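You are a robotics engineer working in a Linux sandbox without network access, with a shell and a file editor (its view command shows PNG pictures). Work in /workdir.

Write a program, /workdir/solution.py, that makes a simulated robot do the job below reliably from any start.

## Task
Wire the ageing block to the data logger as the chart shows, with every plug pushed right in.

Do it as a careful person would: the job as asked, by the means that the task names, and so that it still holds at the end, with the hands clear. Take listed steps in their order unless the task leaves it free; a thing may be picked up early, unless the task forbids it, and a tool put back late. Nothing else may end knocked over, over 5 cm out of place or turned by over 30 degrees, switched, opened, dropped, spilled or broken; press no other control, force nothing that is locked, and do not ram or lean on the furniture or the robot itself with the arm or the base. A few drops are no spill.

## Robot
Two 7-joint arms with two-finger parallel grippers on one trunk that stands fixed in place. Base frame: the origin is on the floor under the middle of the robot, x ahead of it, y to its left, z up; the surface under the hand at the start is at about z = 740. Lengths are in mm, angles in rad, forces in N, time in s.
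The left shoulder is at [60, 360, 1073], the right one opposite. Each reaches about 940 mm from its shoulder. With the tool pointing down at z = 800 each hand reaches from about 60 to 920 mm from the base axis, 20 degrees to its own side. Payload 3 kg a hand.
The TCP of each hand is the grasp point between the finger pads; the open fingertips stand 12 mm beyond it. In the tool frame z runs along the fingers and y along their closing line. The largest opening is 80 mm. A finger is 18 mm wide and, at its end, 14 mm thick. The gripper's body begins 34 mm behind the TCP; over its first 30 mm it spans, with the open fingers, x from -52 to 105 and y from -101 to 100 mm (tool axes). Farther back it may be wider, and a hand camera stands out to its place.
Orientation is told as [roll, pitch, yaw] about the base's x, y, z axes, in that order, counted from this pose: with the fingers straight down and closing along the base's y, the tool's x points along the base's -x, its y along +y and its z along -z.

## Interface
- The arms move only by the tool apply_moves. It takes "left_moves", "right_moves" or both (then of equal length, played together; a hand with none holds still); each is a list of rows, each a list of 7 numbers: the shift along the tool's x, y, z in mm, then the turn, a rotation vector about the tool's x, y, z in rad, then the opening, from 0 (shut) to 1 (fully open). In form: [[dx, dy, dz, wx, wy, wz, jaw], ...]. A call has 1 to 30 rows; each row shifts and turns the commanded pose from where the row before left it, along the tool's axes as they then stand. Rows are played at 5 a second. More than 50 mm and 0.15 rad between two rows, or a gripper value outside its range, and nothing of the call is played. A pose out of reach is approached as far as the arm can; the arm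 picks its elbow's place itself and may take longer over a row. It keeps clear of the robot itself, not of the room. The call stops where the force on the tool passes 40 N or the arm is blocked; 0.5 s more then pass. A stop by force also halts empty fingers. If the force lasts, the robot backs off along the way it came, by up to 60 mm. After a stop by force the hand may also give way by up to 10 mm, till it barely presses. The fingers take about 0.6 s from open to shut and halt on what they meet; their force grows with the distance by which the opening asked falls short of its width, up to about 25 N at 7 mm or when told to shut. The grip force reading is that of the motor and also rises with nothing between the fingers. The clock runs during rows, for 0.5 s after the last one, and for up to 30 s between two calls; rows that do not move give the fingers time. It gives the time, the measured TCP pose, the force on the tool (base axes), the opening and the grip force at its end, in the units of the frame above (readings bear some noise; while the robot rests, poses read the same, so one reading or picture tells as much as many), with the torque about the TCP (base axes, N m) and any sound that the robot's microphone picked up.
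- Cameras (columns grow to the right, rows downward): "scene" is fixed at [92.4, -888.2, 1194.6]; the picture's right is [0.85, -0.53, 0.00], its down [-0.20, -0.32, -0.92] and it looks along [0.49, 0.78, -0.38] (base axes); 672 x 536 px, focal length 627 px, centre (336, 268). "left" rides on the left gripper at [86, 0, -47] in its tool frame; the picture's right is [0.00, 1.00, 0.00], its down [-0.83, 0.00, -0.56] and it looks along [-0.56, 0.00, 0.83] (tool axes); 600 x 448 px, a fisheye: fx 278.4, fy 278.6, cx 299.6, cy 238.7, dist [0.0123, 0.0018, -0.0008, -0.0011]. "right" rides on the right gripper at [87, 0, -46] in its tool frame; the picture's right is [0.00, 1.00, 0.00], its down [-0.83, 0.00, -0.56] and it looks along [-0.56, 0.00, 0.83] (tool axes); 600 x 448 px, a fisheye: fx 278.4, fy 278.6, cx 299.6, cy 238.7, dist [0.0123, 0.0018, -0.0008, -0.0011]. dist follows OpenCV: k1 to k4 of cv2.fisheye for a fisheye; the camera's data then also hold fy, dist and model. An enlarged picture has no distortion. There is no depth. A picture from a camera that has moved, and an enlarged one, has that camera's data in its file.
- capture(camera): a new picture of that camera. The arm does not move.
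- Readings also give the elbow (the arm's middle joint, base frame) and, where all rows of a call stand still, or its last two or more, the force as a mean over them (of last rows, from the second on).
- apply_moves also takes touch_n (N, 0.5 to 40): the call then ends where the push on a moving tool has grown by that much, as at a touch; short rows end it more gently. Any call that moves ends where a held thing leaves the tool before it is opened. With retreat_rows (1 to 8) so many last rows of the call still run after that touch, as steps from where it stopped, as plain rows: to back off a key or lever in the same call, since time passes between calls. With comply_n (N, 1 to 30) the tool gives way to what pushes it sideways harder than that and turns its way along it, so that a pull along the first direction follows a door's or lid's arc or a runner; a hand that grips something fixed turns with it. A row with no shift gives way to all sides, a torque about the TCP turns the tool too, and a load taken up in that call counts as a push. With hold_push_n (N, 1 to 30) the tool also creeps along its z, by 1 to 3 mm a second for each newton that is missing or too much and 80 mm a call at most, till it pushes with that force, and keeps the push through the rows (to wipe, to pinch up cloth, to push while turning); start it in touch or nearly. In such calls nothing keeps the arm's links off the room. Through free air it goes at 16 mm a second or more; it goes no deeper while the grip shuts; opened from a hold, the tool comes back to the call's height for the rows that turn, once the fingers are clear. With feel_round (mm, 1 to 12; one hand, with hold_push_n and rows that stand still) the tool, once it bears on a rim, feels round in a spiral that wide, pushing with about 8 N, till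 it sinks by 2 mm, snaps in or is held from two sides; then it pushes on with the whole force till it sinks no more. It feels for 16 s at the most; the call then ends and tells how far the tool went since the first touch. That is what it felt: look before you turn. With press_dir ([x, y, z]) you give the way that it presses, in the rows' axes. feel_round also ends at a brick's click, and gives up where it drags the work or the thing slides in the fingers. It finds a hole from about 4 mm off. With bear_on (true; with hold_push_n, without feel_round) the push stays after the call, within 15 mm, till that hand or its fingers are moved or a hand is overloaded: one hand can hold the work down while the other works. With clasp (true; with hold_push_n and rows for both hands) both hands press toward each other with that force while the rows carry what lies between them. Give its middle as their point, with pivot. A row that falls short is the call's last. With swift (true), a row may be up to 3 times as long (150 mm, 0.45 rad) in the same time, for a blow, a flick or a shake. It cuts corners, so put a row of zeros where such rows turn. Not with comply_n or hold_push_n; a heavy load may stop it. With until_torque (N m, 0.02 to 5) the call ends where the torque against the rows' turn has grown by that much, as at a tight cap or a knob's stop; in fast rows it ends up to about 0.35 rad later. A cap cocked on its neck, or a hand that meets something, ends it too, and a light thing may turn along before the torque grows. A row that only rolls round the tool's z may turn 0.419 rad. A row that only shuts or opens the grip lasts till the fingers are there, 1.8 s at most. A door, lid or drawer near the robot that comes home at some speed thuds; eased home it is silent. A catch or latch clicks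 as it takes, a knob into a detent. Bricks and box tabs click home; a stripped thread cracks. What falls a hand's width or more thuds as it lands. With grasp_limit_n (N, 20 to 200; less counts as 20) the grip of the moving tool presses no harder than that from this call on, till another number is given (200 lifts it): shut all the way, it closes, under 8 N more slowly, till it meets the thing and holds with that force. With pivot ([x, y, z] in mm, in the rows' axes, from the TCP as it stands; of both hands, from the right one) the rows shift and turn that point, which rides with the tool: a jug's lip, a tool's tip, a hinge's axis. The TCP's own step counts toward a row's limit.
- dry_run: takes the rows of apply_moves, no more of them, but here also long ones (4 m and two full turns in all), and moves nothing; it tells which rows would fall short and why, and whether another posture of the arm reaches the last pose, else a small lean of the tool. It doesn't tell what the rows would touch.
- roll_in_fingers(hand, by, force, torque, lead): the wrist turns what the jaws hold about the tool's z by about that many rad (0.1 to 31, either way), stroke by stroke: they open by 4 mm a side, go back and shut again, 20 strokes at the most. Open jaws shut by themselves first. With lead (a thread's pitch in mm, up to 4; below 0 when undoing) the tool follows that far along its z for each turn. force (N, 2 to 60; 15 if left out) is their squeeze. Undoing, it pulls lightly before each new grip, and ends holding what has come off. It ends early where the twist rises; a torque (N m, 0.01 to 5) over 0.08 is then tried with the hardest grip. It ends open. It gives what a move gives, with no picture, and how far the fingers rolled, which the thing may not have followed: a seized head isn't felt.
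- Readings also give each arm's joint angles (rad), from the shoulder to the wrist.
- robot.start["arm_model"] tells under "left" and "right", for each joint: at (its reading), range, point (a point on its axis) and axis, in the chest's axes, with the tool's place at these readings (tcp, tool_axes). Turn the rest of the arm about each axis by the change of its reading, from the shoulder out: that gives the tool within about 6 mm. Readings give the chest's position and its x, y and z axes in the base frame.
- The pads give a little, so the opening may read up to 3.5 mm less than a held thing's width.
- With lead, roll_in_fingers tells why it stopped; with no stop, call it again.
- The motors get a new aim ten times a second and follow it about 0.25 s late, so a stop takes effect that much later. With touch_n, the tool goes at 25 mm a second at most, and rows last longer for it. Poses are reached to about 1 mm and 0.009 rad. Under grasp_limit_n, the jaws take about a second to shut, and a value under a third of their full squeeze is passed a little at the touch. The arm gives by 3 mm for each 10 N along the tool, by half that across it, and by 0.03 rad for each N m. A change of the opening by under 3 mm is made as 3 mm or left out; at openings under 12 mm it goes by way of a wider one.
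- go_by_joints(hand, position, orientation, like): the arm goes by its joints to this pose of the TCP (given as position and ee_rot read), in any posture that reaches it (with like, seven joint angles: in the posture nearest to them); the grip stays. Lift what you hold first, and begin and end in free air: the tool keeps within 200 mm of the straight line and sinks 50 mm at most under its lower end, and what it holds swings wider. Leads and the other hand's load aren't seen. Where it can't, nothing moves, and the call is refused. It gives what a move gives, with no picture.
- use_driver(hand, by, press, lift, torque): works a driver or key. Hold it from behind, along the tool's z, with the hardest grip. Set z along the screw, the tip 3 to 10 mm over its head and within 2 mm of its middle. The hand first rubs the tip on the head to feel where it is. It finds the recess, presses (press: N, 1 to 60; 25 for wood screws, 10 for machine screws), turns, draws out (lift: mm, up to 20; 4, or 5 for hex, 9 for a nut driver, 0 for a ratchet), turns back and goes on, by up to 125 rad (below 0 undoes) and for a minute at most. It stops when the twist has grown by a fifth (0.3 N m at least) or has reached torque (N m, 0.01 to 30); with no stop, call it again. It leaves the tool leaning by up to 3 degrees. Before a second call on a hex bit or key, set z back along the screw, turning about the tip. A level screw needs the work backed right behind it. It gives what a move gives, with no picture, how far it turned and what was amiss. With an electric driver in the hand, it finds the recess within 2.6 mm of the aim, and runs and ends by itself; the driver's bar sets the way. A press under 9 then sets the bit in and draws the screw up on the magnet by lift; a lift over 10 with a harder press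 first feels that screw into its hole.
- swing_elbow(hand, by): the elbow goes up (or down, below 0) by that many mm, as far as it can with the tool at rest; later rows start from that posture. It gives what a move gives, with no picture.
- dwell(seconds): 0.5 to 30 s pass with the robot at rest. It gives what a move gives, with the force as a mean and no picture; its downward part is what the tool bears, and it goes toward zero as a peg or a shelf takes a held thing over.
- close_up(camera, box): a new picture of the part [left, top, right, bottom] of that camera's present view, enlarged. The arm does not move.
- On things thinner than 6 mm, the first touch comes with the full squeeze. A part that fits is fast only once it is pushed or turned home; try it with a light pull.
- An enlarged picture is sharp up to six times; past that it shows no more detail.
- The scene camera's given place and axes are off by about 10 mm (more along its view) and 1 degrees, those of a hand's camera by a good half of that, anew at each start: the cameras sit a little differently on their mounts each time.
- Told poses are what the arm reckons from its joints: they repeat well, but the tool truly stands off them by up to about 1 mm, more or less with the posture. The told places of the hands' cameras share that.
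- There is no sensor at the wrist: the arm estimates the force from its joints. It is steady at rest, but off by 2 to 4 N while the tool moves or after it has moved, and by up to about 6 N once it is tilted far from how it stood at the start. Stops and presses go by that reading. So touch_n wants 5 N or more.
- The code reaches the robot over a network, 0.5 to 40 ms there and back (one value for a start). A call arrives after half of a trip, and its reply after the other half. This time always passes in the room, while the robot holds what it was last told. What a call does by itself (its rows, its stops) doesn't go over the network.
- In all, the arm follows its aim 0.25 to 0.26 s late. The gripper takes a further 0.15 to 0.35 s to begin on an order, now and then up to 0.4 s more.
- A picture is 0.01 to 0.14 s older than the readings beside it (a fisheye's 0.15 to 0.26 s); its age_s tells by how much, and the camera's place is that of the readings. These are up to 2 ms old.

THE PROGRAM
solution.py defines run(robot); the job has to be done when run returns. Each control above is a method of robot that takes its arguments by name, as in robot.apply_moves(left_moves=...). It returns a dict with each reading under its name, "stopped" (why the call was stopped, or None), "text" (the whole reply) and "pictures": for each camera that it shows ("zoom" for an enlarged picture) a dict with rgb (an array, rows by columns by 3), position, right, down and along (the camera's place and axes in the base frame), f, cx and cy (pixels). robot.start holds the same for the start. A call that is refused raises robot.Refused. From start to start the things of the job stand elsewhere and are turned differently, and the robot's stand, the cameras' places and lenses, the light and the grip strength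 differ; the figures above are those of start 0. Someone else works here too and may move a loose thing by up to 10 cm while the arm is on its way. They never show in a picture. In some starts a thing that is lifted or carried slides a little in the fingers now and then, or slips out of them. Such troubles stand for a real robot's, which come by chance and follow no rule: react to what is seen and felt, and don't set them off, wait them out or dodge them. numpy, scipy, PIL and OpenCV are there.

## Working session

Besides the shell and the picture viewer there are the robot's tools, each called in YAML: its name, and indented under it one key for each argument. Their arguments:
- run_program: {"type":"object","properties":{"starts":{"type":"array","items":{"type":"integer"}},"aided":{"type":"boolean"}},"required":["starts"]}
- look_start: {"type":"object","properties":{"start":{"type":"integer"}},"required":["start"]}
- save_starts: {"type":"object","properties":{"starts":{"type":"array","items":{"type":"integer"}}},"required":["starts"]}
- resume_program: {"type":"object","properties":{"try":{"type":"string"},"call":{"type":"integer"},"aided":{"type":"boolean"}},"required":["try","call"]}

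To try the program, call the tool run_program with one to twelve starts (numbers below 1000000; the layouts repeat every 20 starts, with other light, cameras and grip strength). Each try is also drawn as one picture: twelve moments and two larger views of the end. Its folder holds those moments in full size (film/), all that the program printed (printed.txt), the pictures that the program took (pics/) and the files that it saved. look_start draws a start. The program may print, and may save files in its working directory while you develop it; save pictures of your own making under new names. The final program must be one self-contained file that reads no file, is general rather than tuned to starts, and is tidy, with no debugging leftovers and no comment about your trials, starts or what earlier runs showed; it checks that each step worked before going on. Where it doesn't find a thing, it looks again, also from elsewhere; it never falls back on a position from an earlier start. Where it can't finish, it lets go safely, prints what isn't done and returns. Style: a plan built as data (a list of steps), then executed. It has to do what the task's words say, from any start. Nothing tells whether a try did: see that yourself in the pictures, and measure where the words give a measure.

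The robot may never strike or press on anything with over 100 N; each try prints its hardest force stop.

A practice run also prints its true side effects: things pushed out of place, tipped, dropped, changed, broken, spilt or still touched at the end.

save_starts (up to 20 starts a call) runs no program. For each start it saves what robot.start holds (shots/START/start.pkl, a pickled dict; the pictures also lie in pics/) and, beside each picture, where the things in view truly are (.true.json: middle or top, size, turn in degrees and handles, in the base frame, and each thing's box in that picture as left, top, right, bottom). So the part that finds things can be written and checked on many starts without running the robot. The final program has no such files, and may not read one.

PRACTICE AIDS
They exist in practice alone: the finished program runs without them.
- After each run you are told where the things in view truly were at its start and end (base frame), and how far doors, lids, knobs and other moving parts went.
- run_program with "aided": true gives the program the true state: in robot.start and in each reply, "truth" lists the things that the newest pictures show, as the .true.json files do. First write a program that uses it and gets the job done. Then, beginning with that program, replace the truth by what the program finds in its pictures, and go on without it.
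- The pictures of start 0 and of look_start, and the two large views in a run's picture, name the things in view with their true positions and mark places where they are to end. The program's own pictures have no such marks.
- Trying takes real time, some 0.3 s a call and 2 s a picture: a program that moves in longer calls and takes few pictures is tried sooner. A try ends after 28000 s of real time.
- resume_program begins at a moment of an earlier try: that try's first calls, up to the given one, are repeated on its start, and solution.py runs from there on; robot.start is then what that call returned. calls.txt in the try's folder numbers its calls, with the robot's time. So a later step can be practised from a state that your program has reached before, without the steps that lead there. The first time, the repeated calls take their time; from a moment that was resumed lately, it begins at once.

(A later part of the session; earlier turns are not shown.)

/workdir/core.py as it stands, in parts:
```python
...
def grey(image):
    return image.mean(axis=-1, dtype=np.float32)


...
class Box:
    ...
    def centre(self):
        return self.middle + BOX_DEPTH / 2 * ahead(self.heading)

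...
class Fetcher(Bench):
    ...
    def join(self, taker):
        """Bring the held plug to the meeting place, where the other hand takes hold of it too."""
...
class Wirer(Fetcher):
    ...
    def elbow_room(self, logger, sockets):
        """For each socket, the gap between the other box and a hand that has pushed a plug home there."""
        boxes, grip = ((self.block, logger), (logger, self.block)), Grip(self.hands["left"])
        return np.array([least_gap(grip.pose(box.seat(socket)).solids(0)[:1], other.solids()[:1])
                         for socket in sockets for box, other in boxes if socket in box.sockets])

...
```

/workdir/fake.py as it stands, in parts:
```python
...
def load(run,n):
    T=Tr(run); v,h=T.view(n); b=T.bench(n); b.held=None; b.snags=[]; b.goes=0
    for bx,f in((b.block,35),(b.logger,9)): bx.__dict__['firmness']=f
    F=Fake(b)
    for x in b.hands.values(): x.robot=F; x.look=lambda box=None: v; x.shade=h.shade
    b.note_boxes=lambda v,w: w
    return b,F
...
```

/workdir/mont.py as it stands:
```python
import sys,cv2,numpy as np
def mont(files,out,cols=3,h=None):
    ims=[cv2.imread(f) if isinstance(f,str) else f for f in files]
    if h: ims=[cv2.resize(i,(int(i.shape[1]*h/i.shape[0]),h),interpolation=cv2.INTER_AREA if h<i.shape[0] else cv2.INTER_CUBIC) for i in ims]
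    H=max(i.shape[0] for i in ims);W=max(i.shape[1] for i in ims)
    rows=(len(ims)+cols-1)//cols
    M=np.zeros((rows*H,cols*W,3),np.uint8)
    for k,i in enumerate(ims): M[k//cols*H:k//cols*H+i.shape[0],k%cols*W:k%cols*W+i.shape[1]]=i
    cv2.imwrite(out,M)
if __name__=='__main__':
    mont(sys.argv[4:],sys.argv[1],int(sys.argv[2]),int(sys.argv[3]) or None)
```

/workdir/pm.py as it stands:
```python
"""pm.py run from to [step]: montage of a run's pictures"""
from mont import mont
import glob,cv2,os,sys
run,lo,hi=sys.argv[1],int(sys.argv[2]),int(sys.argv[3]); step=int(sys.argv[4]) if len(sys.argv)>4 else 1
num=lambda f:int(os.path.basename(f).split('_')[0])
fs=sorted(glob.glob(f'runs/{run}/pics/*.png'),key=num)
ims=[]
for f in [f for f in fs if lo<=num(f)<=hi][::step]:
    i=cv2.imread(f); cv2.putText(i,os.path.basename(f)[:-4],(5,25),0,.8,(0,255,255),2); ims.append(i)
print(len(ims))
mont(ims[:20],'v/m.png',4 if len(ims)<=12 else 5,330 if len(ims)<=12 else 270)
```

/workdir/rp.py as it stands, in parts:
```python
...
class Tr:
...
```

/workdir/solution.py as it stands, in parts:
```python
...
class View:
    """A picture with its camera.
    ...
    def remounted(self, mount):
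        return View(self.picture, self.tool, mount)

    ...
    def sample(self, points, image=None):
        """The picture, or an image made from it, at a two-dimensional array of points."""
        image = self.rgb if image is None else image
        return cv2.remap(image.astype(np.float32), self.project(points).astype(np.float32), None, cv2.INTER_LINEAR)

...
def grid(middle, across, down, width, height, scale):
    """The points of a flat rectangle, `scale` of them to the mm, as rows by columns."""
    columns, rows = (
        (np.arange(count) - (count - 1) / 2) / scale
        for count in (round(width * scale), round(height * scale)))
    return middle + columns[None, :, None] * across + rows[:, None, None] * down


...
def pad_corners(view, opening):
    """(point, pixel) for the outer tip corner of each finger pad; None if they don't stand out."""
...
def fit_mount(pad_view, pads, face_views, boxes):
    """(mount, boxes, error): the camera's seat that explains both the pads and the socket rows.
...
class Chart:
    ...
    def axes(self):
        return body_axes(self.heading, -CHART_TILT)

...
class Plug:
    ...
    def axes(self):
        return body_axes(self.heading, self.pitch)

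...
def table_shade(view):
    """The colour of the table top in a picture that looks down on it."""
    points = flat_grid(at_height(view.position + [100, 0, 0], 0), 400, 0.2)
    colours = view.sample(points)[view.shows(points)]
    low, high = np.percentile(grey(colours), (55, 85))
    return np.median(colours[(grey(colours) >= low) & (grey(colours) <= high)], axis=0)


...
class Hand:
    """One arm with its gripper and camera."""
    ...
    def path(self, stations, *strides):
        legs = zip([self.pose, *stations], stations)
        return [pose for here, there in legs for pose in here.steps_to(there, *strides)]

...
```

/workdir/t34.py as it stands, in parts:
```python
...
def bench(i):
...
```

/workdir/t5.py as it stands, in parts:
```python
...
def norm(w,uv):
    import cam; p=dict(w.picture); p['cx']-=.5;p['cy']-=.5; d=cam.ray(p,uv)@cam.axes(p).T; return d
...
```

View /workdir/v/m.png

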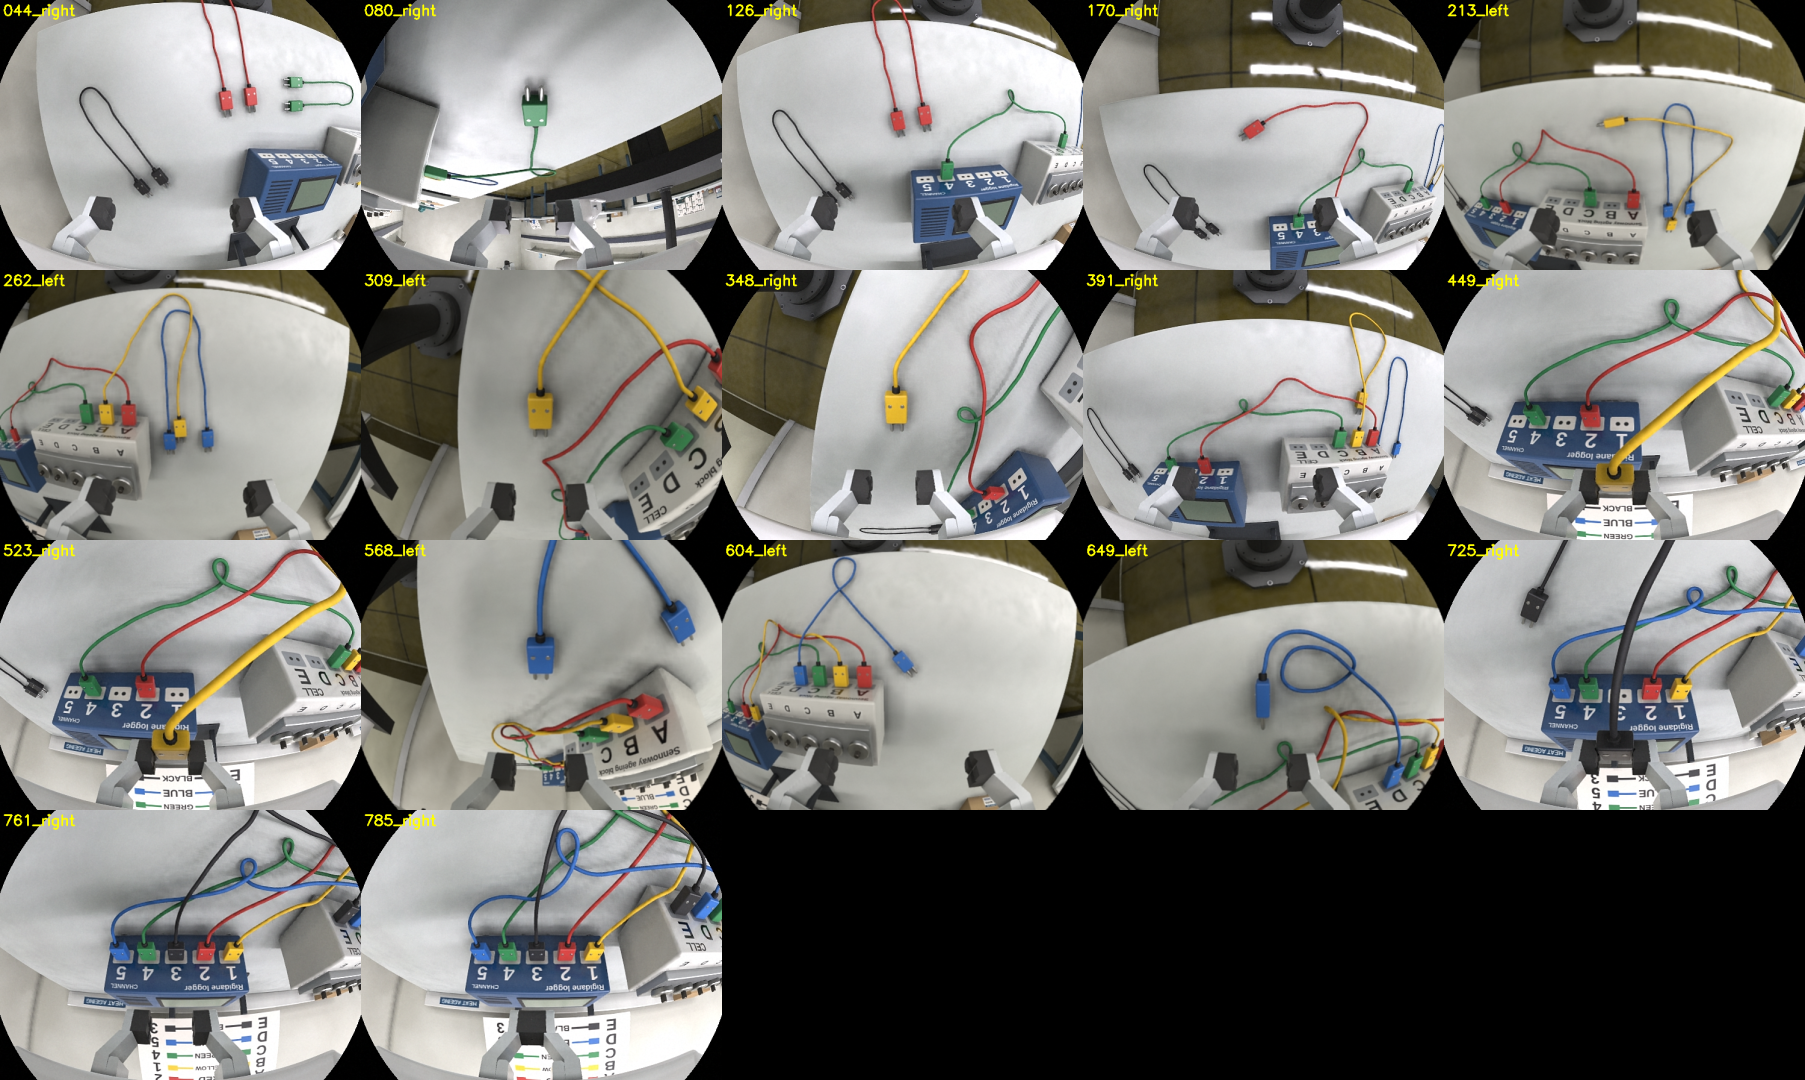

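```bash
cd /workdir && python - <<'E'
import json,glob
for s in range(20):
    T={}
    for f in glob.glob(f'shots/{s}/pics/*.true.json')+glob.glob(f'shots/{s}/*.true.json'):
        d=json.load(open(f))
        for t in (d if isinstance(d,list) else d.get('things',[])):
            if 'logger' in t['name'] or 'block' in t['name']: T[t['name']]=t
    print(s,{k:(v.get('centre') or v.get('middle'),v.get('yaw') or v.get('turn')) for k,v in T.items()})
E
cat dv.py ed.py; cat sm2; cat lays.py | head -30; cat fake.py; cat t35.py
```

```text
0 {'ageing block': ([654.0, 49.0, 800.0], -89.0)}
1 {'data logger': ([746.0, -190.0, 790.0], -93.0)}
2 {'ageing block': ([737.0, 106.0, 800.0], -81.0)}
3 {'ageing block': ([690.0, 104.0, 800.0], -94.0)}
4 {'ageing block': ([657.0, 105.0, 800.0], -80.0)}
5 {'ageing block': ([693.0, 152.0, 800.0], -93.0)}
6 {'ageing block': ([729.0, 148.0, 800.0], -84.0)}
7 {'ageing block': ([729.0, 155.0, 800.0], -91.0)}
8 {'data logger': ([787.0, -101.0, 790.0], -88.0)}
9 {'ageing block': ([751.0, 95.0, 800.0], -84.0)}
10 {'ageing block': ([640.0, 47.0, 800.0], -94.0)}
11 {'ageing block': ([770.0, 96.0, 800.0], -92.0)}
12 {}
13 {'ageing block': ([780.0, -11.0, 800.0], -92.0)}
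14 {'ageing block': ([633.0, 47.0, 800.0], -98.0)}
15 {'ageing block': ([762.0, 47.0, 800.0], -77.0)}
16 {'ageing block': ([602.0, 143.0, 800.0], -85.0)}
17 {'data logger': ([752.0, -28.0, 790.0], -98.0)}
18 {'ageing block': ([553.0, 91.0, 800.0], -87.0)}
19 {'ageing block': ([677.0, 44.0, 800.0], -97.0)}
import sys,glob,pickle,json,importlib.util,numpy as np,cv2,time
def build():
    s=''.join(open(f).read() for f in sorted(glob.glob('/workdir/src/*.py')))
    open('/workdir/core.py','w').write(s)
build()
sys.path.insert(0,'/workdir')
from core import *
import core
from mont import mont
def vload(f,h='right',mount=np.zeros(7)):
    p=pickle.load(open(f,'rb')); r=p['read']
    return View(p,(np.array(r[h+'_position']),Rotation.from_euler('xyz',r[h+'_ee_rot']).as_matrix()@np.diag([-1.,1,-1])),mount)
np.set_printoptions(precision=2,suppress=True,linewidth=200)
def sub(f,a,b,n=1):
    p=f'/workdir/src/{f}.py'; s=open(p).read()
    assert s.count(a)>=1,(f,a)
    assert n==0 or s.count(a)==n,(f,s.count(a),a)
    open(p,'w').write(s.replace(a,b))
def between(f,a,z,b):
    p=f'/workdir/src/{f}.py'; s=open(p).read()
    assert s.count(a)==1,(f,s.count(a),a)
    i=s.index(a); j=s.index(z,i+1) if z else len(s)
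    open(p,'w').write(s[:i]+b+s[j:])
#!/bin/bash
# compact: per step, the actions and troubles
for d in /workdir/runs/$1*; do python - $d <<'P'
import sys,re,os
d=sys.argv[1]; out=''; k=0
ab=dict(pick='p',pull='u',put_down='d',nudge='n',level='L',hand_over='H',reel_in='R',offer='o',retake='X',recover='r',rake='k')
msgs={}
for l in open(d+'/log.txt'):
    if l.startswith('== checkpoint'): k=int(l.split()[2])
    elif l.startswith("== ("):
        w=re.findall(r"'(\w+)'",l)[:-0 or None]
        if k: out+=f' {k}:'+(w[1][:3]+w[2] if w[0]=='connect' else w[0][:4])+'='
    elif l.startswith('  > '): out+=ab.get(l.split()[1],'')
    elif 'passed its limit' in l: out+='F'
    elif l.startswith('!! FAILED'): out+='#'
    elif l.startswith('!! ') and 'chart:' not in l and 'plugged' not in l and not l.startswith('!! done'):
        m=re.sub(r'\d+|red|yellow|green|blue|black','',l.split(': ',1)[-1].strip())[:90]; out+='!%s'%chr(97+msgs.setdefault(m,len(msgs))).upper().replace('','')+'.'
    elif l.startswith('!! plugged'): out+=' | '+' '.join(l.split()[2:7])
print(os.path.basename(d)[4:],out); 
for m,i in msgs.items(): print('     ',chr(65+i),m)
P
done
from dv import *
from lay import boxes
COL=dict(red=(40,40,220),yellow=(0,200,230),green=(40,150,40),blue=(220,110,30),black=(20,20,20))
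def things(i):
    T=json.load(open(f'data/{i}/truth.json'))
    for f in glob.glob(f'shots/{i}/pics/*.true.json')+glob.glob(f'shots/{i}/*.true.json'):
        j=json.load(open(f)); j=j['things'] if isinstance(j,dict) and 'things' in j else j
        T=T+[t for t in j if isinstance(t,dict)]
    out=[]
    for t in T:
        if not any(o['name']==t['name'] and np.linalg.norm(np.array(o['centre'])-t['centre'])<10 for o in out): out.append(t)
    return out
def schem(i,S=.33):
    im=np.full((int(750*S),int(1400*S),3),225,np.uint8)
    px=lambda p:(int((700-p[1])*S*16),int((950-p[0])*S*16))
    for t in things(i):
        n=t['name']
        if 'lead' in n:
            c=t['corners']; cv2.polylines(im,[np.int32([px(p) for p in c])],True,COL[n.split()[0]],1,cv2.LINE_AA,4)
        elif 'size' in t:
            h=t['yaw']+90; c=np.array(t['centre'])
            if 'plug' in n:
                P=[c+a*ahead(h)+b*leftward(h) for a,b in((-21,-11),(13,-11),(28,0),(13,11),(-21,11))]
                cv2.fillPoly(im,[np.int32([px(p) for p in P])],COL[n.split()[0]],cv2.LINE_AA,4)
            elif n in('ageing block','data logger'):
                P=[c+a*ahead(h)+b*leftward(h) for a,b in((-60,-105),(60,-105),(60,105),(-60,105))]
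                cv2.fillPoly(im,[np.int32([px(p) for p in P])],(150,150,150) if 'block' in n else (130,90,70),cv2.LINE_AA,4)
            elif 'chart' in n:
                P=[c+a*ahead(h)+b*leftward(h) for a,b in((-88,-125),(74,-125),(74,125),(-88,125))]
                cv2.polylines(im,[np.int32([px(p) for p in P])],True,(100,100,100),1,cv2.LINE_AA,4)
from rp import *
class Fake:
    class Refused(Exception): pass
    def __init__(s,b): s.b=b; s.w=21.2; s.n=0
    def dry_run(s,**k): return {'text':'every row is in reach'}
    def go_by_joints(s,hand,**k): return s.b.hands[hand].reply
    def apply_moves(s,**k):
        n='left' if 'left_moves' in k else 'right'; h=s.b.hands[n]; p,A=h.aim
        for r in k[n+'_moves']:
            assert np.linalg.norm(r[:3])<=50 and np.linalg.norm(r[3:6])<=.15 and 0<=r[6]<=1,r
            p=p+A@r[:3]; A=A@Rotation.from_rotvec(r[3:6]).as_matrix()
        o=dict(h.reply); o[n+'_position']=p; o[n+'_ee_rot']=Rotation.from_matrix(A@tool_axes(0,0).T).as_euler('xyz'); o[n+'_gripper_width']=max(s.w,80*r[6]); o['stopped']=None; o.pop('heard',0)
        if 'feel_round' in k: o['stopped']='it sank'; o[n+'_position']=p+A@k['press_dir']*17
        s.n+=1; return o
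def load(run,n):
    T=Tr(run); v,h=T.view(n); b=T.bench(n); b.held=None; b.snags=[]; b.goes=0
    for bx,f in((b.block,35),(b.logger,9)): bx.__dict__['firmness']=f
    F=Fake(b)
    for x in b.hands.values(): x.robot=F; x.look=lambda box=None: v; x.shade=h.shade
    b.note_boxes=lambda v,w: w
    return b,F
if __name__=='__main__':
    core.L=print
    for run,n,col,sock,w in(('026_start10',360,'yellow','1',12.4),('026_start10',329,'yellow','1',21.2),('026_start0',71,'green','C',21.2),('026_start0',49,'green','C',21.2)):
        b,F=load(run,n); F.w=w; t=time.time()
        for nm in('pick','put_down','pull','topple','nudge'):
            def g(*a,f=getattr(b,nm),nm=nm): print(' ',nm,[(x.centre,round(x.heading)) if isinstance(x,Plug) else (x.hand.name,x.about,x.lean) if isinstance(x,Grip) else '' for x in a],round(time.time()-t,1)); return f(*a)
            setattr(b,nm,g)
        b.make_room=lambda s:0
        attempt(b,('connect',col,sock),2); print(F.n)
    b.inspect()
from t34 import *
from multiprocessing import Pool
def sim(i,order,seed=0):
    b=bench(i); out=[]; rn=np.random.default_rng(seed*20+i)
    def nudge(cost):
        best=min(b.strokes(cost),key=lambda s:s[0],default=None)
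        if best is None or best[0]>cost(b.logger)-1: out.append('-'); return False
        _,hand,side,left,length=best; g=rn.uniform(.7,1.15) if seed else 1; e=rn.normal()*12*bool(seed)
        for _ in range(min(length,32)//4): b.logger=b.logger.pushed(side,left+e,4*g)
        out.append({0:'F',180:'H',90:'R',-90:'G'}[side]+'l'*(hand.name=='left')+f'{left}/{min(length,32)}'); return True
    b.nudge=nudge; worst=0
    for s in order:
        try: b.make_room(s)
        except Trouble as t: out.append('!'+s)
        c=8-b.elbow_room(b.logger,[s])[0]; worst=max(worst,c)
        if len(out) and out[-1][-1]!=')' and not out[-1][0]=='!': out[-1]+=f'({s}:{b.strayed(b.logger):.0f},{c:.0f})'
        b.plugged[s]='red'
        if seed and s in '12345' and rn.random()<.35:
            l=b.logger.pushed(0,(3-int(s))*40,rn.uniform(0,10))
            if least_gap(l.solids(),b.chart.solids())>0: b.logger=l
    try: b.restore_logger()
    except Trouble: out.append('!rest')
    return ' '.join(out)+f' => {b.strayed(b.logger):.0f}',b.strayed(b.logger),worst
def job(a): return sim(a[0],['C42AD53EB1','C4D5B12A3E','C4D52A3EB1'][a[1]%3],a[1])
if __name__=='__main__':
    J=list(product(range(20),range(9)))
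    with Pool(2) as P: O=P.map(job,J)
    for j,(o,s,w) in zip(J,O):
        if '!' in o or o.count('/')>6 or w>4.5 or s>42: print(*j,o)
    print(len(O),np.mean([o[0].count('/') for o in O]),'fails',sum('!' in o[0] for o in O))
```

```bash
cd /workdir && cat t34.py lay.py rp.py; python - <<'E'
from t34 import *
for i in range(20):
    b=bench(i); print(i,b.logger.centre[:2],round(b.logger.heading),b.block.centre[:2],round(b.block.heading),b.chart.middle[:2],b.elbow_room(b.logger,'12DE'))
E
nproc
```

```text
from lays import *
import os
class R0:
    start=pickle.load(open('shots/0/start.pkl','rb'))
    class Refused(Exception): pass
def charts():
    out={}
    for f in sorted(glob.glob('runs/*/state_*.pkl')):
        i=int(f.split('start')[1].split('/')[0])%20
        if i in out: continue
        try: b=pickle.load(open(f,'rb'))[1]; out[i]=(b.chart.middle,b.chart.heading)
        except Exception as e: pass
    for i in range(20):
        for t in things(i):
            if 'chart' in t['name'] and i not in out: out[i]=(np.array(t['centre']),t['yaw']+90)
    return out
CH=charts()
def bench(i):
    b=Wirer(R0)
    for t in things(i):
        h=t.get('yaw',0)+90
        if t['name']=='ageing block': b.block=b.block.placed(*(np.array(t['centre'])-60*ahead(h))[:2],h)
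        if t['name']=='data logger': b.logger=b.logger.placed(*(np.array(t['centre'])-60*ahead(h))[:2],h)
    b.logger_start=b.logger
    b.chart=Chart(*CH[i]) if i in CH else Chart(at_height((b.block.centre+b.logger.centre)/2+[210,0,0],251),0)
    return b
if __name__=='__main__':
    for i in range(20):
        b=bench(i); l=b.logger
        corner=l.middle+105*leftward(l.heading)+15*ahead(l.heading)
        gap=-((corner-b.block.middle)@leftward(b.block.heading))-105
        print(i,'blk',b.block.middle[:2].round(),round(b.block.heading),'log',l.middle[:2].round(),round(l.heading),'crowd',b.elbow_room(l,'12DE').round(),'gap front %.0f least %.0f foot %.0f'%(gap,least_gap(l.solids(),b.block.solids()),least_gap(l.solids(),b.chart.solids())),i in CH)
import json,numpy as np,glob
def unit(d): a=np.radians(d); return np.array([np.cos(a),np.sin(a)])
def boxes(i):
    T=json.load(open(f'data/{i}/truth.json'))
    for f in glob.glob(f'shots/{i}/pics/*.true.json')+glob.glob(f'shots/{i}/*.true.json'):
        j=json.load(open(f)); j=j['things'] if isinstance(j,dict) and 'things' in j else j
        T=T+[t for t in j if isinstance(t,dict)]
    B={}
    for t in T:
        if t['name'] in('ageing block','data logger','wiring chart') and t['name'] not in B: B[t['name']]=t
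    return B
def wristd(h,p,b,lean=24):
    z=np.array([*(unit(b)*np.sin(np.radians(lean))),-np.cos(np.radians(lean))])
    d=np.array(p)-207*z-np.array([60,360*h,1073]); a=d@z; pp=np.sqrt(d@d-a*a)
    return np.hypot(a,pp-88)
if __name__=='__main__':
  for i in range(20):
    B=boxes(i); bb=[B['ageing block'],B['data logger']]
    out=[];R=[]
    for n,(t,o) in enumerate((bb,bb[::-1])):
        b=t['yaw']+90; ob=o['yaw']+90
        u,v=np.meshgrid(np.linspace(-105,105,211),np.linspace(-60,60,13))
        P=np.array(o['centre'][:2])+u.ravel()[:,None]*unit(ob-90)+v.ravel()[:,None]*unit(ob)
        for k in range(5):
            s=np.array(t['centre'][:2])-60*unit(b)+40*(k-2)*unit(b-90)
            m=abs((P-s)@unit(b-90))<106
            if (n,k) in((0,3),(0,4),(1,0),(1,1)): out.append(round(-((P[m]-s)@unit(b)).min()) if m.any() else None)
            if (n,k) in((0,0),(0,4)): R.append(round(wristd(-1,[*(s-20*unit(b)),792],b)))
            if (n,k) in((1,0),(1,4)): R.append(round(wristd(1,[*(s-20*unit(b)),792],b)))
    c=B.get('wiring chart')
    print(i,'blk',bb[0]['centre'][:2],bb[0]['yaw']+90,'log',bb[1]['centre'][:2],bb[1]['yaw']+90,'proud D,E,1,2',out,'wrist A,E(R) 1,5(L)',R,c and (c['centre'],c['yaw']+90))
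from dv import *
class Tr:
    def __init__(s,run):
        s.run=run; f=open(f'/workdir/runs/{run}/rec.pkl','rb'); R=[]
        while 1:
            try: R.append(pickle.load(f))
            except Exception: break
        st=sorted((pickle.load(open(p,'rb')) for p in glob.glob(f'/workdir/runs/{run}/state_*.pkl')),key=lambda x:x[0])
        s.states=st; s.off=0
        l=next(l for l in open(f'/workdir/runs/{run}/log.txt') if l.startswith('#')); s.off=int(l.split()[0][1:])-1
        s.R={i+s.off:r for i,r in enumerate(R)}
    def bench(s,n): return [b for k,b in s.states if k<=n][-1] if s.states[0][0]<=n else s.states[0][1]
    def view(s,n):
        name,k,o=s.R[n]; h=s.bench(n).hands[k['camera']]
        pic=o['pictures']['zoom' if name=='close_up' else k['camera']]; cam=View(pic); off,turn=h.tool_from_camera
        return View(pic,(cam.position+off@cam.axes,cam.axes.T@turn),h.mount),h
    def truth(s,n,name=''): return [t for t in s.R[n][2].get('truth',[]) if name in t['name']]
    def pics(s): return [n for n,r in s.R.items() if r[0] in('capture','close_up')]
def bgr(v): return np.ascontiguousarray(v.rgb[...,::-1])
def draw(im,v,plug,col=(0,255,255),z=1):
    C=Solid(plug.centre,plug.axes,PLUG_HALF).corners()
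    for i in range(8):
        for b in(1,2,4):
            if i&b==0: cv2.line(im,*[tuple(np.int32((v.project(C[j])+.5)*z*16-8)) for j in(i,i|b)],col,1,cv2.LINE_AA,4)
def tplug(t):
    p=Plug(t['name'].split()[0],np.array(t['centre']),wrap(t['yaw']+90),t['tilt']-90.); p.centre=p.point(-4); return p
def gam(im,g=.7): return np.uint8(255*(im/255)**g)
0 [ 701. -190.] -11 [654.  49.] 1 [931.7  -70.25] [-17.71 -17.71  77.25  68.93]
1 [ 746. -190.] -3 [807.  50.] 1 [1064.79  -41.7 ] [ 69.15  71.94 -13.03 -17.71]
2 [ 729. -152.] -4 [737. 106.] 9 [950.28  -1.16] [22.05 31.04 -5.23 -8.81]
3 [ 700. -142.] -14 [690. 104.] -4 [934.47 -14.24] [-17.71 -15.7   60.14  53.19]
4 [ 688. -139.] -5 [657. 105.] 10 [924.43 -11.27] [-10.62  -6.97  29.44  19.08]
5 [670. -93.] -5 [693. 152.] -3 [959.55 -57.5 ] [20.63 22.03 10.32  8.93]
6 [783. -95.] 4 [729. 148.] 6 [977.16  30.72] [-9.24 -3.86 48.8  47.41]
7 [733. -93.] -6 [729. 155.] -1 [992.15 -74.73] [-5.77 -4.16 34.07 30.58]
8 [ 787. -101.] 2 [808. 150.] 13 [1058.52   29.4 ] [ 57.51  65.15 -17.58 -17.71]
9 [ 736. -138.] 1 [751.  95.] 6 [934.63 -74.47] [39.95 43.44 -8.26 -9.45]
10 [ 624. -185.] -2 [640.  47.] -4 [ 844.2  -119.58] [21.19 21.19 13.52 13.52]
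11 [ 827. -142.] -2 [770.  96.] -2 [1108.33 -105.47] [-17.71 -12.13  82.19  82.19]
12 [ 664. -193.] -3 [621.  56.] 6 [835.78  31.37] [-13.3   -9.69  49.58  43.32]
13 [ 757. -246.] -4 [780. -11.] -2 [1030.98 -114.46] [25.27 26.67  5.33  3.94]
14 [ 641. -197.] -6 [633.  47.] -8 [871.91 -61.58] [-10.04  -4.72  55.17  55.17]
15 [ 730. -197.] 1 [762.  47.] 13 [1034.82 -105.3 ] [ 63.26  71.58 -17.71 -17.71]
16 [582. -94.] -3 [602. 143.] 5 [894.7 -91.6] [31.28 36.85 -7.04 -8.96]
17 [752. -28.] -8 [803. 209.] 2 [1014.77  -28.66] [ 43.22  50.16 -12.36 -14.77]
18 [ 615. -146.] -2 [553.  91.] 3 [852.83  26.16] [-17.71 -17.71  74.4   70.91]
19 [ 645. -190.] 0 [677.  44.] -7 [ 881.42 -143.62] [36.57 36.57  1.33  1.33]
2
```

```bash
cd /workdir
cat > t52.py <<'E'
from dv import *
import os
np.set_printoptions(precision=1,suppress=True)
class R0:
    start=pickle.load(open('shots/0/start.pkl','rb'))
    class Refused(Exception): pass
def picv(run,name):
    j=json.load(open(f'runs/{run}/pics/{name}.json')); j['rgb']=cv2.imread(f'runs/{run}/pics/{name}.png')[...,::-1].copy()
    h=Hand(R0,name.split('_')[1]); cam=View(j); off,turn=h.tool_from_camera
    return View(j,(cam.position+off@cam.axes,cam.axes.T@turn)),h
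def calibrated(run,side):
    for f in sorted(glob.glob(f'runs/{run}/pics/0[0-3]?_{side}.png'))[1:]:
        v,h=picv(run,os.path.basename(f)[:-4]); pads=pad_corners(v,80.1)
        if pads: return fit_mount(v,pads,[],[])[0],table_shade(v),v
if __name__=='__main__':
    ims=[]
    for run,name in (('054_start204','020_right'),('054_start204','404_right'),('054_start207','005_left'),('054_start207','581_left'),('054_start211','044_right'),('054_start204','416_right')):
        v,h=picv(run,name); m,sh,_=calibrated(run,h.name); v=v.remounted(m); p,A=v.tool
        im=np.uint8(v.sample(grid(p+A@[9,0,-14],A[:,1],-A[:,2],170,70,5)))[...,::-1].copy()
        for y in range(-80,81,10): cv2.line(im,(425+5*y,0),(425+5*y,8),(0,255,255),1); cv2.putText(im,str(y),(415+5*y,22),0,.35,(0,255,255))
        for z in range(-40,21,10): cv2.line(im,(0,175-5*(z+14)),(850,175-5*(z+14)),(0,255,255),1) if 0 else cv2.putText(im,'%d -'%z,(400,179-5*(z+14)),0,.35,(0,255,255))
        ims.append(im)
    mont(ims,'v/m.png',2)
E
python t52.py
```

```text
(no output)
```

View /workdir/v/m.png

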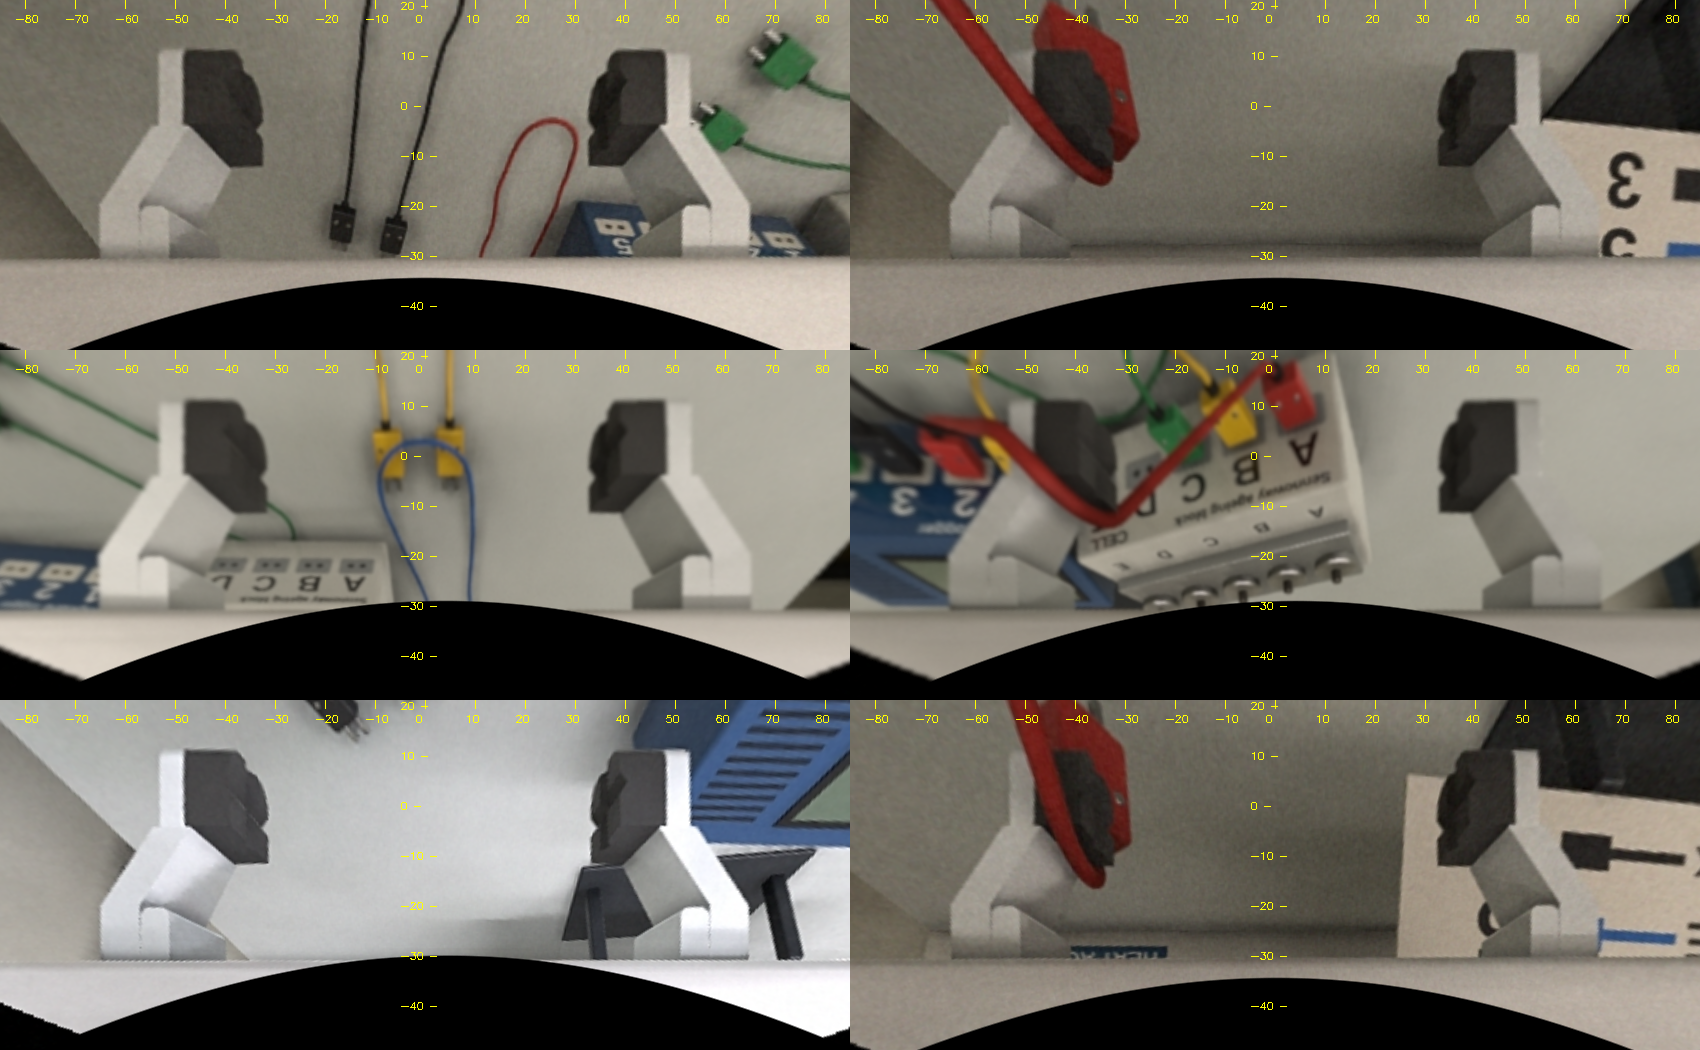

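```bash
cd /workdir && cat > t53.py <<'E'
import re,glob,numpy as np,pickle,sys
from rp import *
np.set_printoptions(precision=2,suppress=True,linewidth=200)
for d in sorted(glob.glob('runs/053*')):
    T=Tr(d[5:]); L=open(d+'/log.txt').read().split('\n'); cur=None; seq=[]; hold=False; lean=None
    for l in L:
        if l.startswith("== ('connect"): cur=re.findall(r"'(\w+)'",l)[1:]
        if l.startswith('  > offer'): lean=l.split()[-1]; hold=False; seq=[]
        if l.startswith('  > level'): pass
        if 'bear_down' in l: hold=True
        if l.startswith('#') and ('feel_for_hole' in l or 'push_home' in l or 'sticks' in l):
            n=int(l.split()[0][1:]); name,k,o=T.R[n]; h='left' if 'left_moves' in k else 'right'
            seq.append((l.split()[1].split('/')[-1],np.array(o[h+'_position']),np.array(o[h+'_force']),np.array(o[h+'_ft_torque']),o.get('heard',''),o['stopped'],h))
            if 'sticks' in l or 'snap' in o.get('heard',''):
                p0,_,t0=seq[0][1:4]
                if cur[1] in '12345' or 'sticks' in l or len(seq)>3:
                    print(d[-3:],cur[0][:3],cur[1],h[0],'H' if hold else '-',lean,' | '.join('%.1f %.0fN ty%.2f tz%.2f%s'%((s[1]-p0)[0],-s[2][0],s[3][1]-t0[1],s[3][2]-t0[2],' SNAP' if 'snap' in s[4] else '') for s in seq[1:]))
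                seq=[]
E
python t53.py
```

```text
124 gre 4 r H 1.0 5.0 16N ty0.18 tz-0.04 SNAP
124 blu 5 r H 1.0 5.0 1N ty0.00 tz0.06 SNAP
124 red 2 r - 1.0 6.2 12N ty0.00 tz-0.21 | 10.6 11N ty0.06 tz-0.40 | -2.6 -2N ty0.32 tz0.07
124 red 2 r - 1.0 6.5 11N ty0.05 tz0.02 SNAP
124 red A l - 1.0 2.2 22N ty0.10 tz0.00 | 6.6 28N ty0.12 tz0.04 | 13.4 28N ty0.14 tz0.08 | 0.3 -1N ty0.14 tz0.02
124 bla 3 r H 1.0 5.4 15N ty0.15 tz0.09 SNAP
124 yel 1 l H 1.0 5.6 14N ty0.20 tz0.23 SNAP
125 gre 4 r H 1.0 5.4 14N ty0.08 tz0.12 SNAP
125 blu 5 l - 1.0 6.9 9N ty0.02 tz-0.09 | 9.3 15N ty-0.19 tz0.03 SNAP
125 red 2 r - 1.0 5.9 9N ty0.17 tz-0.08 SNAP
125 yel 1 l H 1.0 4.8 21N ty-0.27 tz-0.11 SNAP
125 bla 3 r H 1.0 5.1 13N ty0.33 tz-0.07 SNAP
126 gre 4 l - 1.0 6.7 13N ty0.04 tz0.11 SNAP
126 red 2 r - 1.0 6.5 11N ty0.09 tz-0.11 SNAP
126 red A l - 1.0 3.9 22N ty0.10 tz-0.01 | 7.8 29N ty-0.01 tz-0.01 | 12.1 3N ty0.05 tz-0.08 | -2.3 -2N ty0.08 tz-0.02
126 bla 3 r - 1.0 7.9 8N ty0.11 tz0.14 SNAP
126 blu 5 r - 1.0 5.9 12N ty0.36 tz-0.11 | 10.7 14N ty0.23 tz-0.08 | -3.6 -2N ty0.24 tz-0.08
126 blu 5 r - 1.0 5.1 12N ty0.03 tz-0.02 | 11.3 11N ty0.10 tz0.06 | -3.0 -3N ty-0.04 tz0.05
126 blu 5 r H -2.0 5.4 16N ty0.20 tz0.05 SNAP
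126 yel 1 l - 1.0 4.7 17N ty-0.02 tz0.06 | 10.3 18N ty-0.13 tz-0.19 | -3.5 -1N ty0.15 tz-0.09
126 yel 1 l - 1.0 5.0 17N ty0.23 tz0.21 | 10.7 18N ty-0.03 tz0.14 | -3.6 0N ty0.14 tz-0.04
126 yel 1 l - -2.0 7.2 11N ty0.02 tz0.15 | 10.1 18N ty-0.09 tz0.14 SNAP
128 gre 4 l - 1.0 5.8 14N ty0.08 tz0.00 SNAP
128 blu 5 r H 1.0 5.7 16N ty0.13 tz0.05 SNAP
128 red 2 l H 1.0 2.9 23N ty0.15 tz0.21 | 9.2 24N ty0.12 tz0.10 | -3.7 -1N ty0.13 tz0.01
128 red 2 l H 1.0 5.1 16N ty0.10 tz0.00 SNAP
128 bla 3 l - 1.0 6.0 15N ty-0.02 tz0.17 SNAP
128 yel 1 l H 1.0 5.3 -4N ty0.04 tz-0.01 SNAP
129 gre 4 r H 1.0 6.3 18N ty0.04 tz0.10 SNAP
129 blu 5 r H 1.0 5.6 19N ty0.13 tz0.09 SNAP
129 red 2 r - 1.0 6.5 14N ty0.00 tz-0.17 SNAP
129 bla 3 r - 1.0 5.5 16N ty-0.02 tz-0.15 SNAP
129 yel 1 l H 1.0 5.0 17N ty0.17 tz0.33 SNAP
129 red A l - 1.0 2.2 25N ty0.02 tz0.19 | 8.0 26N ty0.14 tz0.27 | 14.2 26N ty0.08 tz0.28 | 0.6 -2N ty0.25 tz0.05
131 gre 4 r - 1.0 4.9 20N ty0.08 tz0.09 SNAP
131 red 2 r - 1.0 5.9 16N ty0.01 tz0.03 SNAP
131 yel 1 r - 1.0 7.0 12N ty0.26 tz0.06 SNAP
131 blu 5 r - 1.0 8.3 11N ty-0.06 tz-0.02 SNAP
131 bla 3 r - 1.0 6.2 18N ty-0.04 tz-0.04 SNAP
132 gre 4 l - 1.0 5.0 16N ty-0.07 tz0.09 SNAP
132 blu 5 r H 1.0 4.6 -4N ty0.02 tz0.22 SNAP
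132 red 2 r - 1.0 6.0 18N ty0.11 tz-0.38 SNAP
132 bla 3 r H 1.0 5.2 17N ty0.25 tz-0.08 SNAP
132 yel 1 l H 1.0 4.9 13N ty0.11 tz-0.11 SNAP
133 gre 4 r - 1.0 5.5 17N ty0.11 tz-0.04 SNAP
133 red 2 r - 1.0 5.5 16N ty0.24 tz-0.09 SNAP
133 blu 5 r - 1.0 6.8 14N ty0.01 tz0.13 SNAP
133 yel 1 l H 1.0 5.5 19N ty-0.04 tz0.08 SNAP
133 bla 3 r - 1.0 5.7 18N ty-0.01 tz0.03 SNAP
134 gre 4 l - 1.0 5.0 14N ty0.03 tz0.37 SNAP
134 blu 5 r H 1.0 5.3 20N ty0.32 tz0.03 SNAP
134 red 2 l H 1.0 5.5 14N ty-0.15 tz0.23 SNAP
134 bla 3 r H 1.0 5.5 18N ty-0.01 tz0.11 SNAP
134 yel 1 l H 1.0 5.3 15N ty-0.03 tz0.06 SNAP
136 gre C l - 1.0 1.9 22N ty0.16 tz0.24 | 2.7 2N ty0.08 tz0.13 | -11.1 -2N ty0.21 tz0.14
136 gre 4 r H 1.0 5.3 15N ty0.05 tz-0.08 SNAP
136 red 2 l H 1.0 5.2 12N ty0.15 tz-0.03 SNAP
136 red A l - 1.0 2.1 26N ty0.09 tz0.04 | 3.3 4N ty0.01 tz-0.05 | -11.1 -2N ty0.06 tz0.00
136 blu 5 r H 1.0 5.6 12N ty0.02 tz-0.20 SNAP
136 bla 3 r H 1.0 5.1 16N ty-0.06 tz-0.15 SNAP
136 yel 1 l H 1.0 2.1 25N ty0.13 tz0.06 | 7.9 -3N ty0.05 tz-0.04 | -6.5 -2N ty-0.06 tz-0.06
136 yel 1 l H 1.0 5.1 13N ty0.00 tz0.14 SNAP
138 gre 4 l - 1.0 5.3 12N ty0.03 tz0.12 SNAP
138 bla 3 r H 1.0 0.4 28N ty0.11 tz-0.15 | 5.0 -5N ty0.30 tz-0.04 | -8.2 -0N ty0.09 tz-0.04
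138 bla 3 r H 1.0 6.9 14N ty-0.18 tz-0.03 SNAP
138 red 2 l H 1.0 1.5 20N ty-0.08 tz-0.03 | 6.7 23N ty0.01 tz-0.03 SNAP
138 blu 5 r H 1.0 5.4 16N ty0.12 tz-0.12 SNAP
138 yel 1 l H 1.0 5.4 16N ty-0.20 tz0.04 SNAP
139 gre 4 l - 1.0 5.8 12N ty-0.06 tz0.08 SNAP
139 blu 5 r H 1.0 5.3 4N ty-0.01 tz0.04 SNAP
139 bla 3 r H 1.0 1.3 25N ty0.17 tz-0.17 | 5.9 2N ty0.01 tz-0.15 SNAP
139 bla E r - 1.0 -14.1 -1N ty-0.13 tz0.02
139 red 2 l H 1.0 5.1 16N ty0.22 tz0.07 SNAP
139 yel 1 l H 1.0 4.0 18N ty-0.21 tz0.08 SNAP
```

```bash
cd /workdir && cp -r src src_old8 && cat > t54.py <<'E'
from t52 import *
from multiprocessing import Pool
NECK=[(10,1.5),(12,1.5),(12,-5),(22,-21),(17,-21),(14,-17),(5,-17),(1.5,-13),(10,-5)]
PAD=[(0,9),(12,9),(12,-5),(1.5,-13),(-4,-9),(-4,3)]
def mask(poly):
    m=np.zeros((40*3,40*3),np.uint8); cv2.fillPoly(m,[np.int32([((y+10)*3,(15-z)*3) for y,z in poly])],1); return m>0
N,Pm=mask(NECK),mask(PAD)
def stats(v,sh,width=80):
    p,A=v.tool; out=[]
    for side in(-1,1):
        im=cv2.blur(v.sample(grid(p+A@[9,side*(width/2+10),-5],side*A[:,1],-A[:,2],40,40,3)),(3,3))/sh
        lv=grey(im); tint=np.linalg.norm(im-lv[...,None],axis=-1)/(lv+.15)
        pad=np.median(lv[Pm&~N]); 
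        out.append((((tint>.3)&(N|Pm)).sum()/9,((lv<1.2*pad)&N).sum()/9,np.percentile(lv[N],5)/pad,im*sh))
    return out
def job(run):
    res=[]
    for side in('left','right'):
        c=calibrated(run,side)
        if c is None: continue
        m,sh,_=c
        for f in sorted(glob.glob(f'runs/{run}/pics/*_{side}.png')):
            v,h=picv(run,os.path.basename(f)[:-4]); v=v.remounted(m)
            s=stats(v,sh)
            # fully open? both tips light & pads dark
            ims=[grey(x[3]) for x in s]
            if max(np.median(i[N])/np.median(i[Pm&~N]) for i in ims)<1.6 or min(np.median(i[N])/np.median(i[Pm&~N]) for i in ims)<1.1: continue
            res+=[(run,os.path.basename(f)[:-4],k,*x) for k,x in enumerate(s)]
    return res
if __name__=='__main__':
    runs=[d[5:] for d in sorted(glob.glob('runs/054*')+glob.glob('runs/053*'))]
    with Pool(2) as P: R=sum(P.map(job,runs),[])
    print(len(R)); pickle.dump(R,open('/tmp/hook.pkl','wb'))
    ims=[]
    for key in(3,4):
        for r in sorted(R,key=lambda r:-r[key])[:24]:
            im=cv2.resize(np.uint8(r[6])[...,::-1],None,fx=1.2,fy=1.2)
            for M in(N,Pm): cv2.drawContours(im,[np.int32(c*1.2) for c in cv2.findContours(np.uint8(M),0,1)[0]],-1,(0,255,0),1)
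            cv2.putText(im,r[0][-3:]+' '+r[1][:5],(2,12),0,.4,(0,255,255)); cv2.putText(im,'%.0f %.0f'%r[3:5],(2,138),0,.45,(0,255,255)); ims.append(im)
        print(np.percentile([r[key] for r in R],[50,90,99,99.5]))
    mont(ims,'v/m.png',12)
E
time python t54.py
```

```text
3580
[ 0.   0.  10.1 38.9]
[  0.    0.   69.2 108.7]
real	0m28.584s
user	0m40.269s
sys	0m4.786s
```

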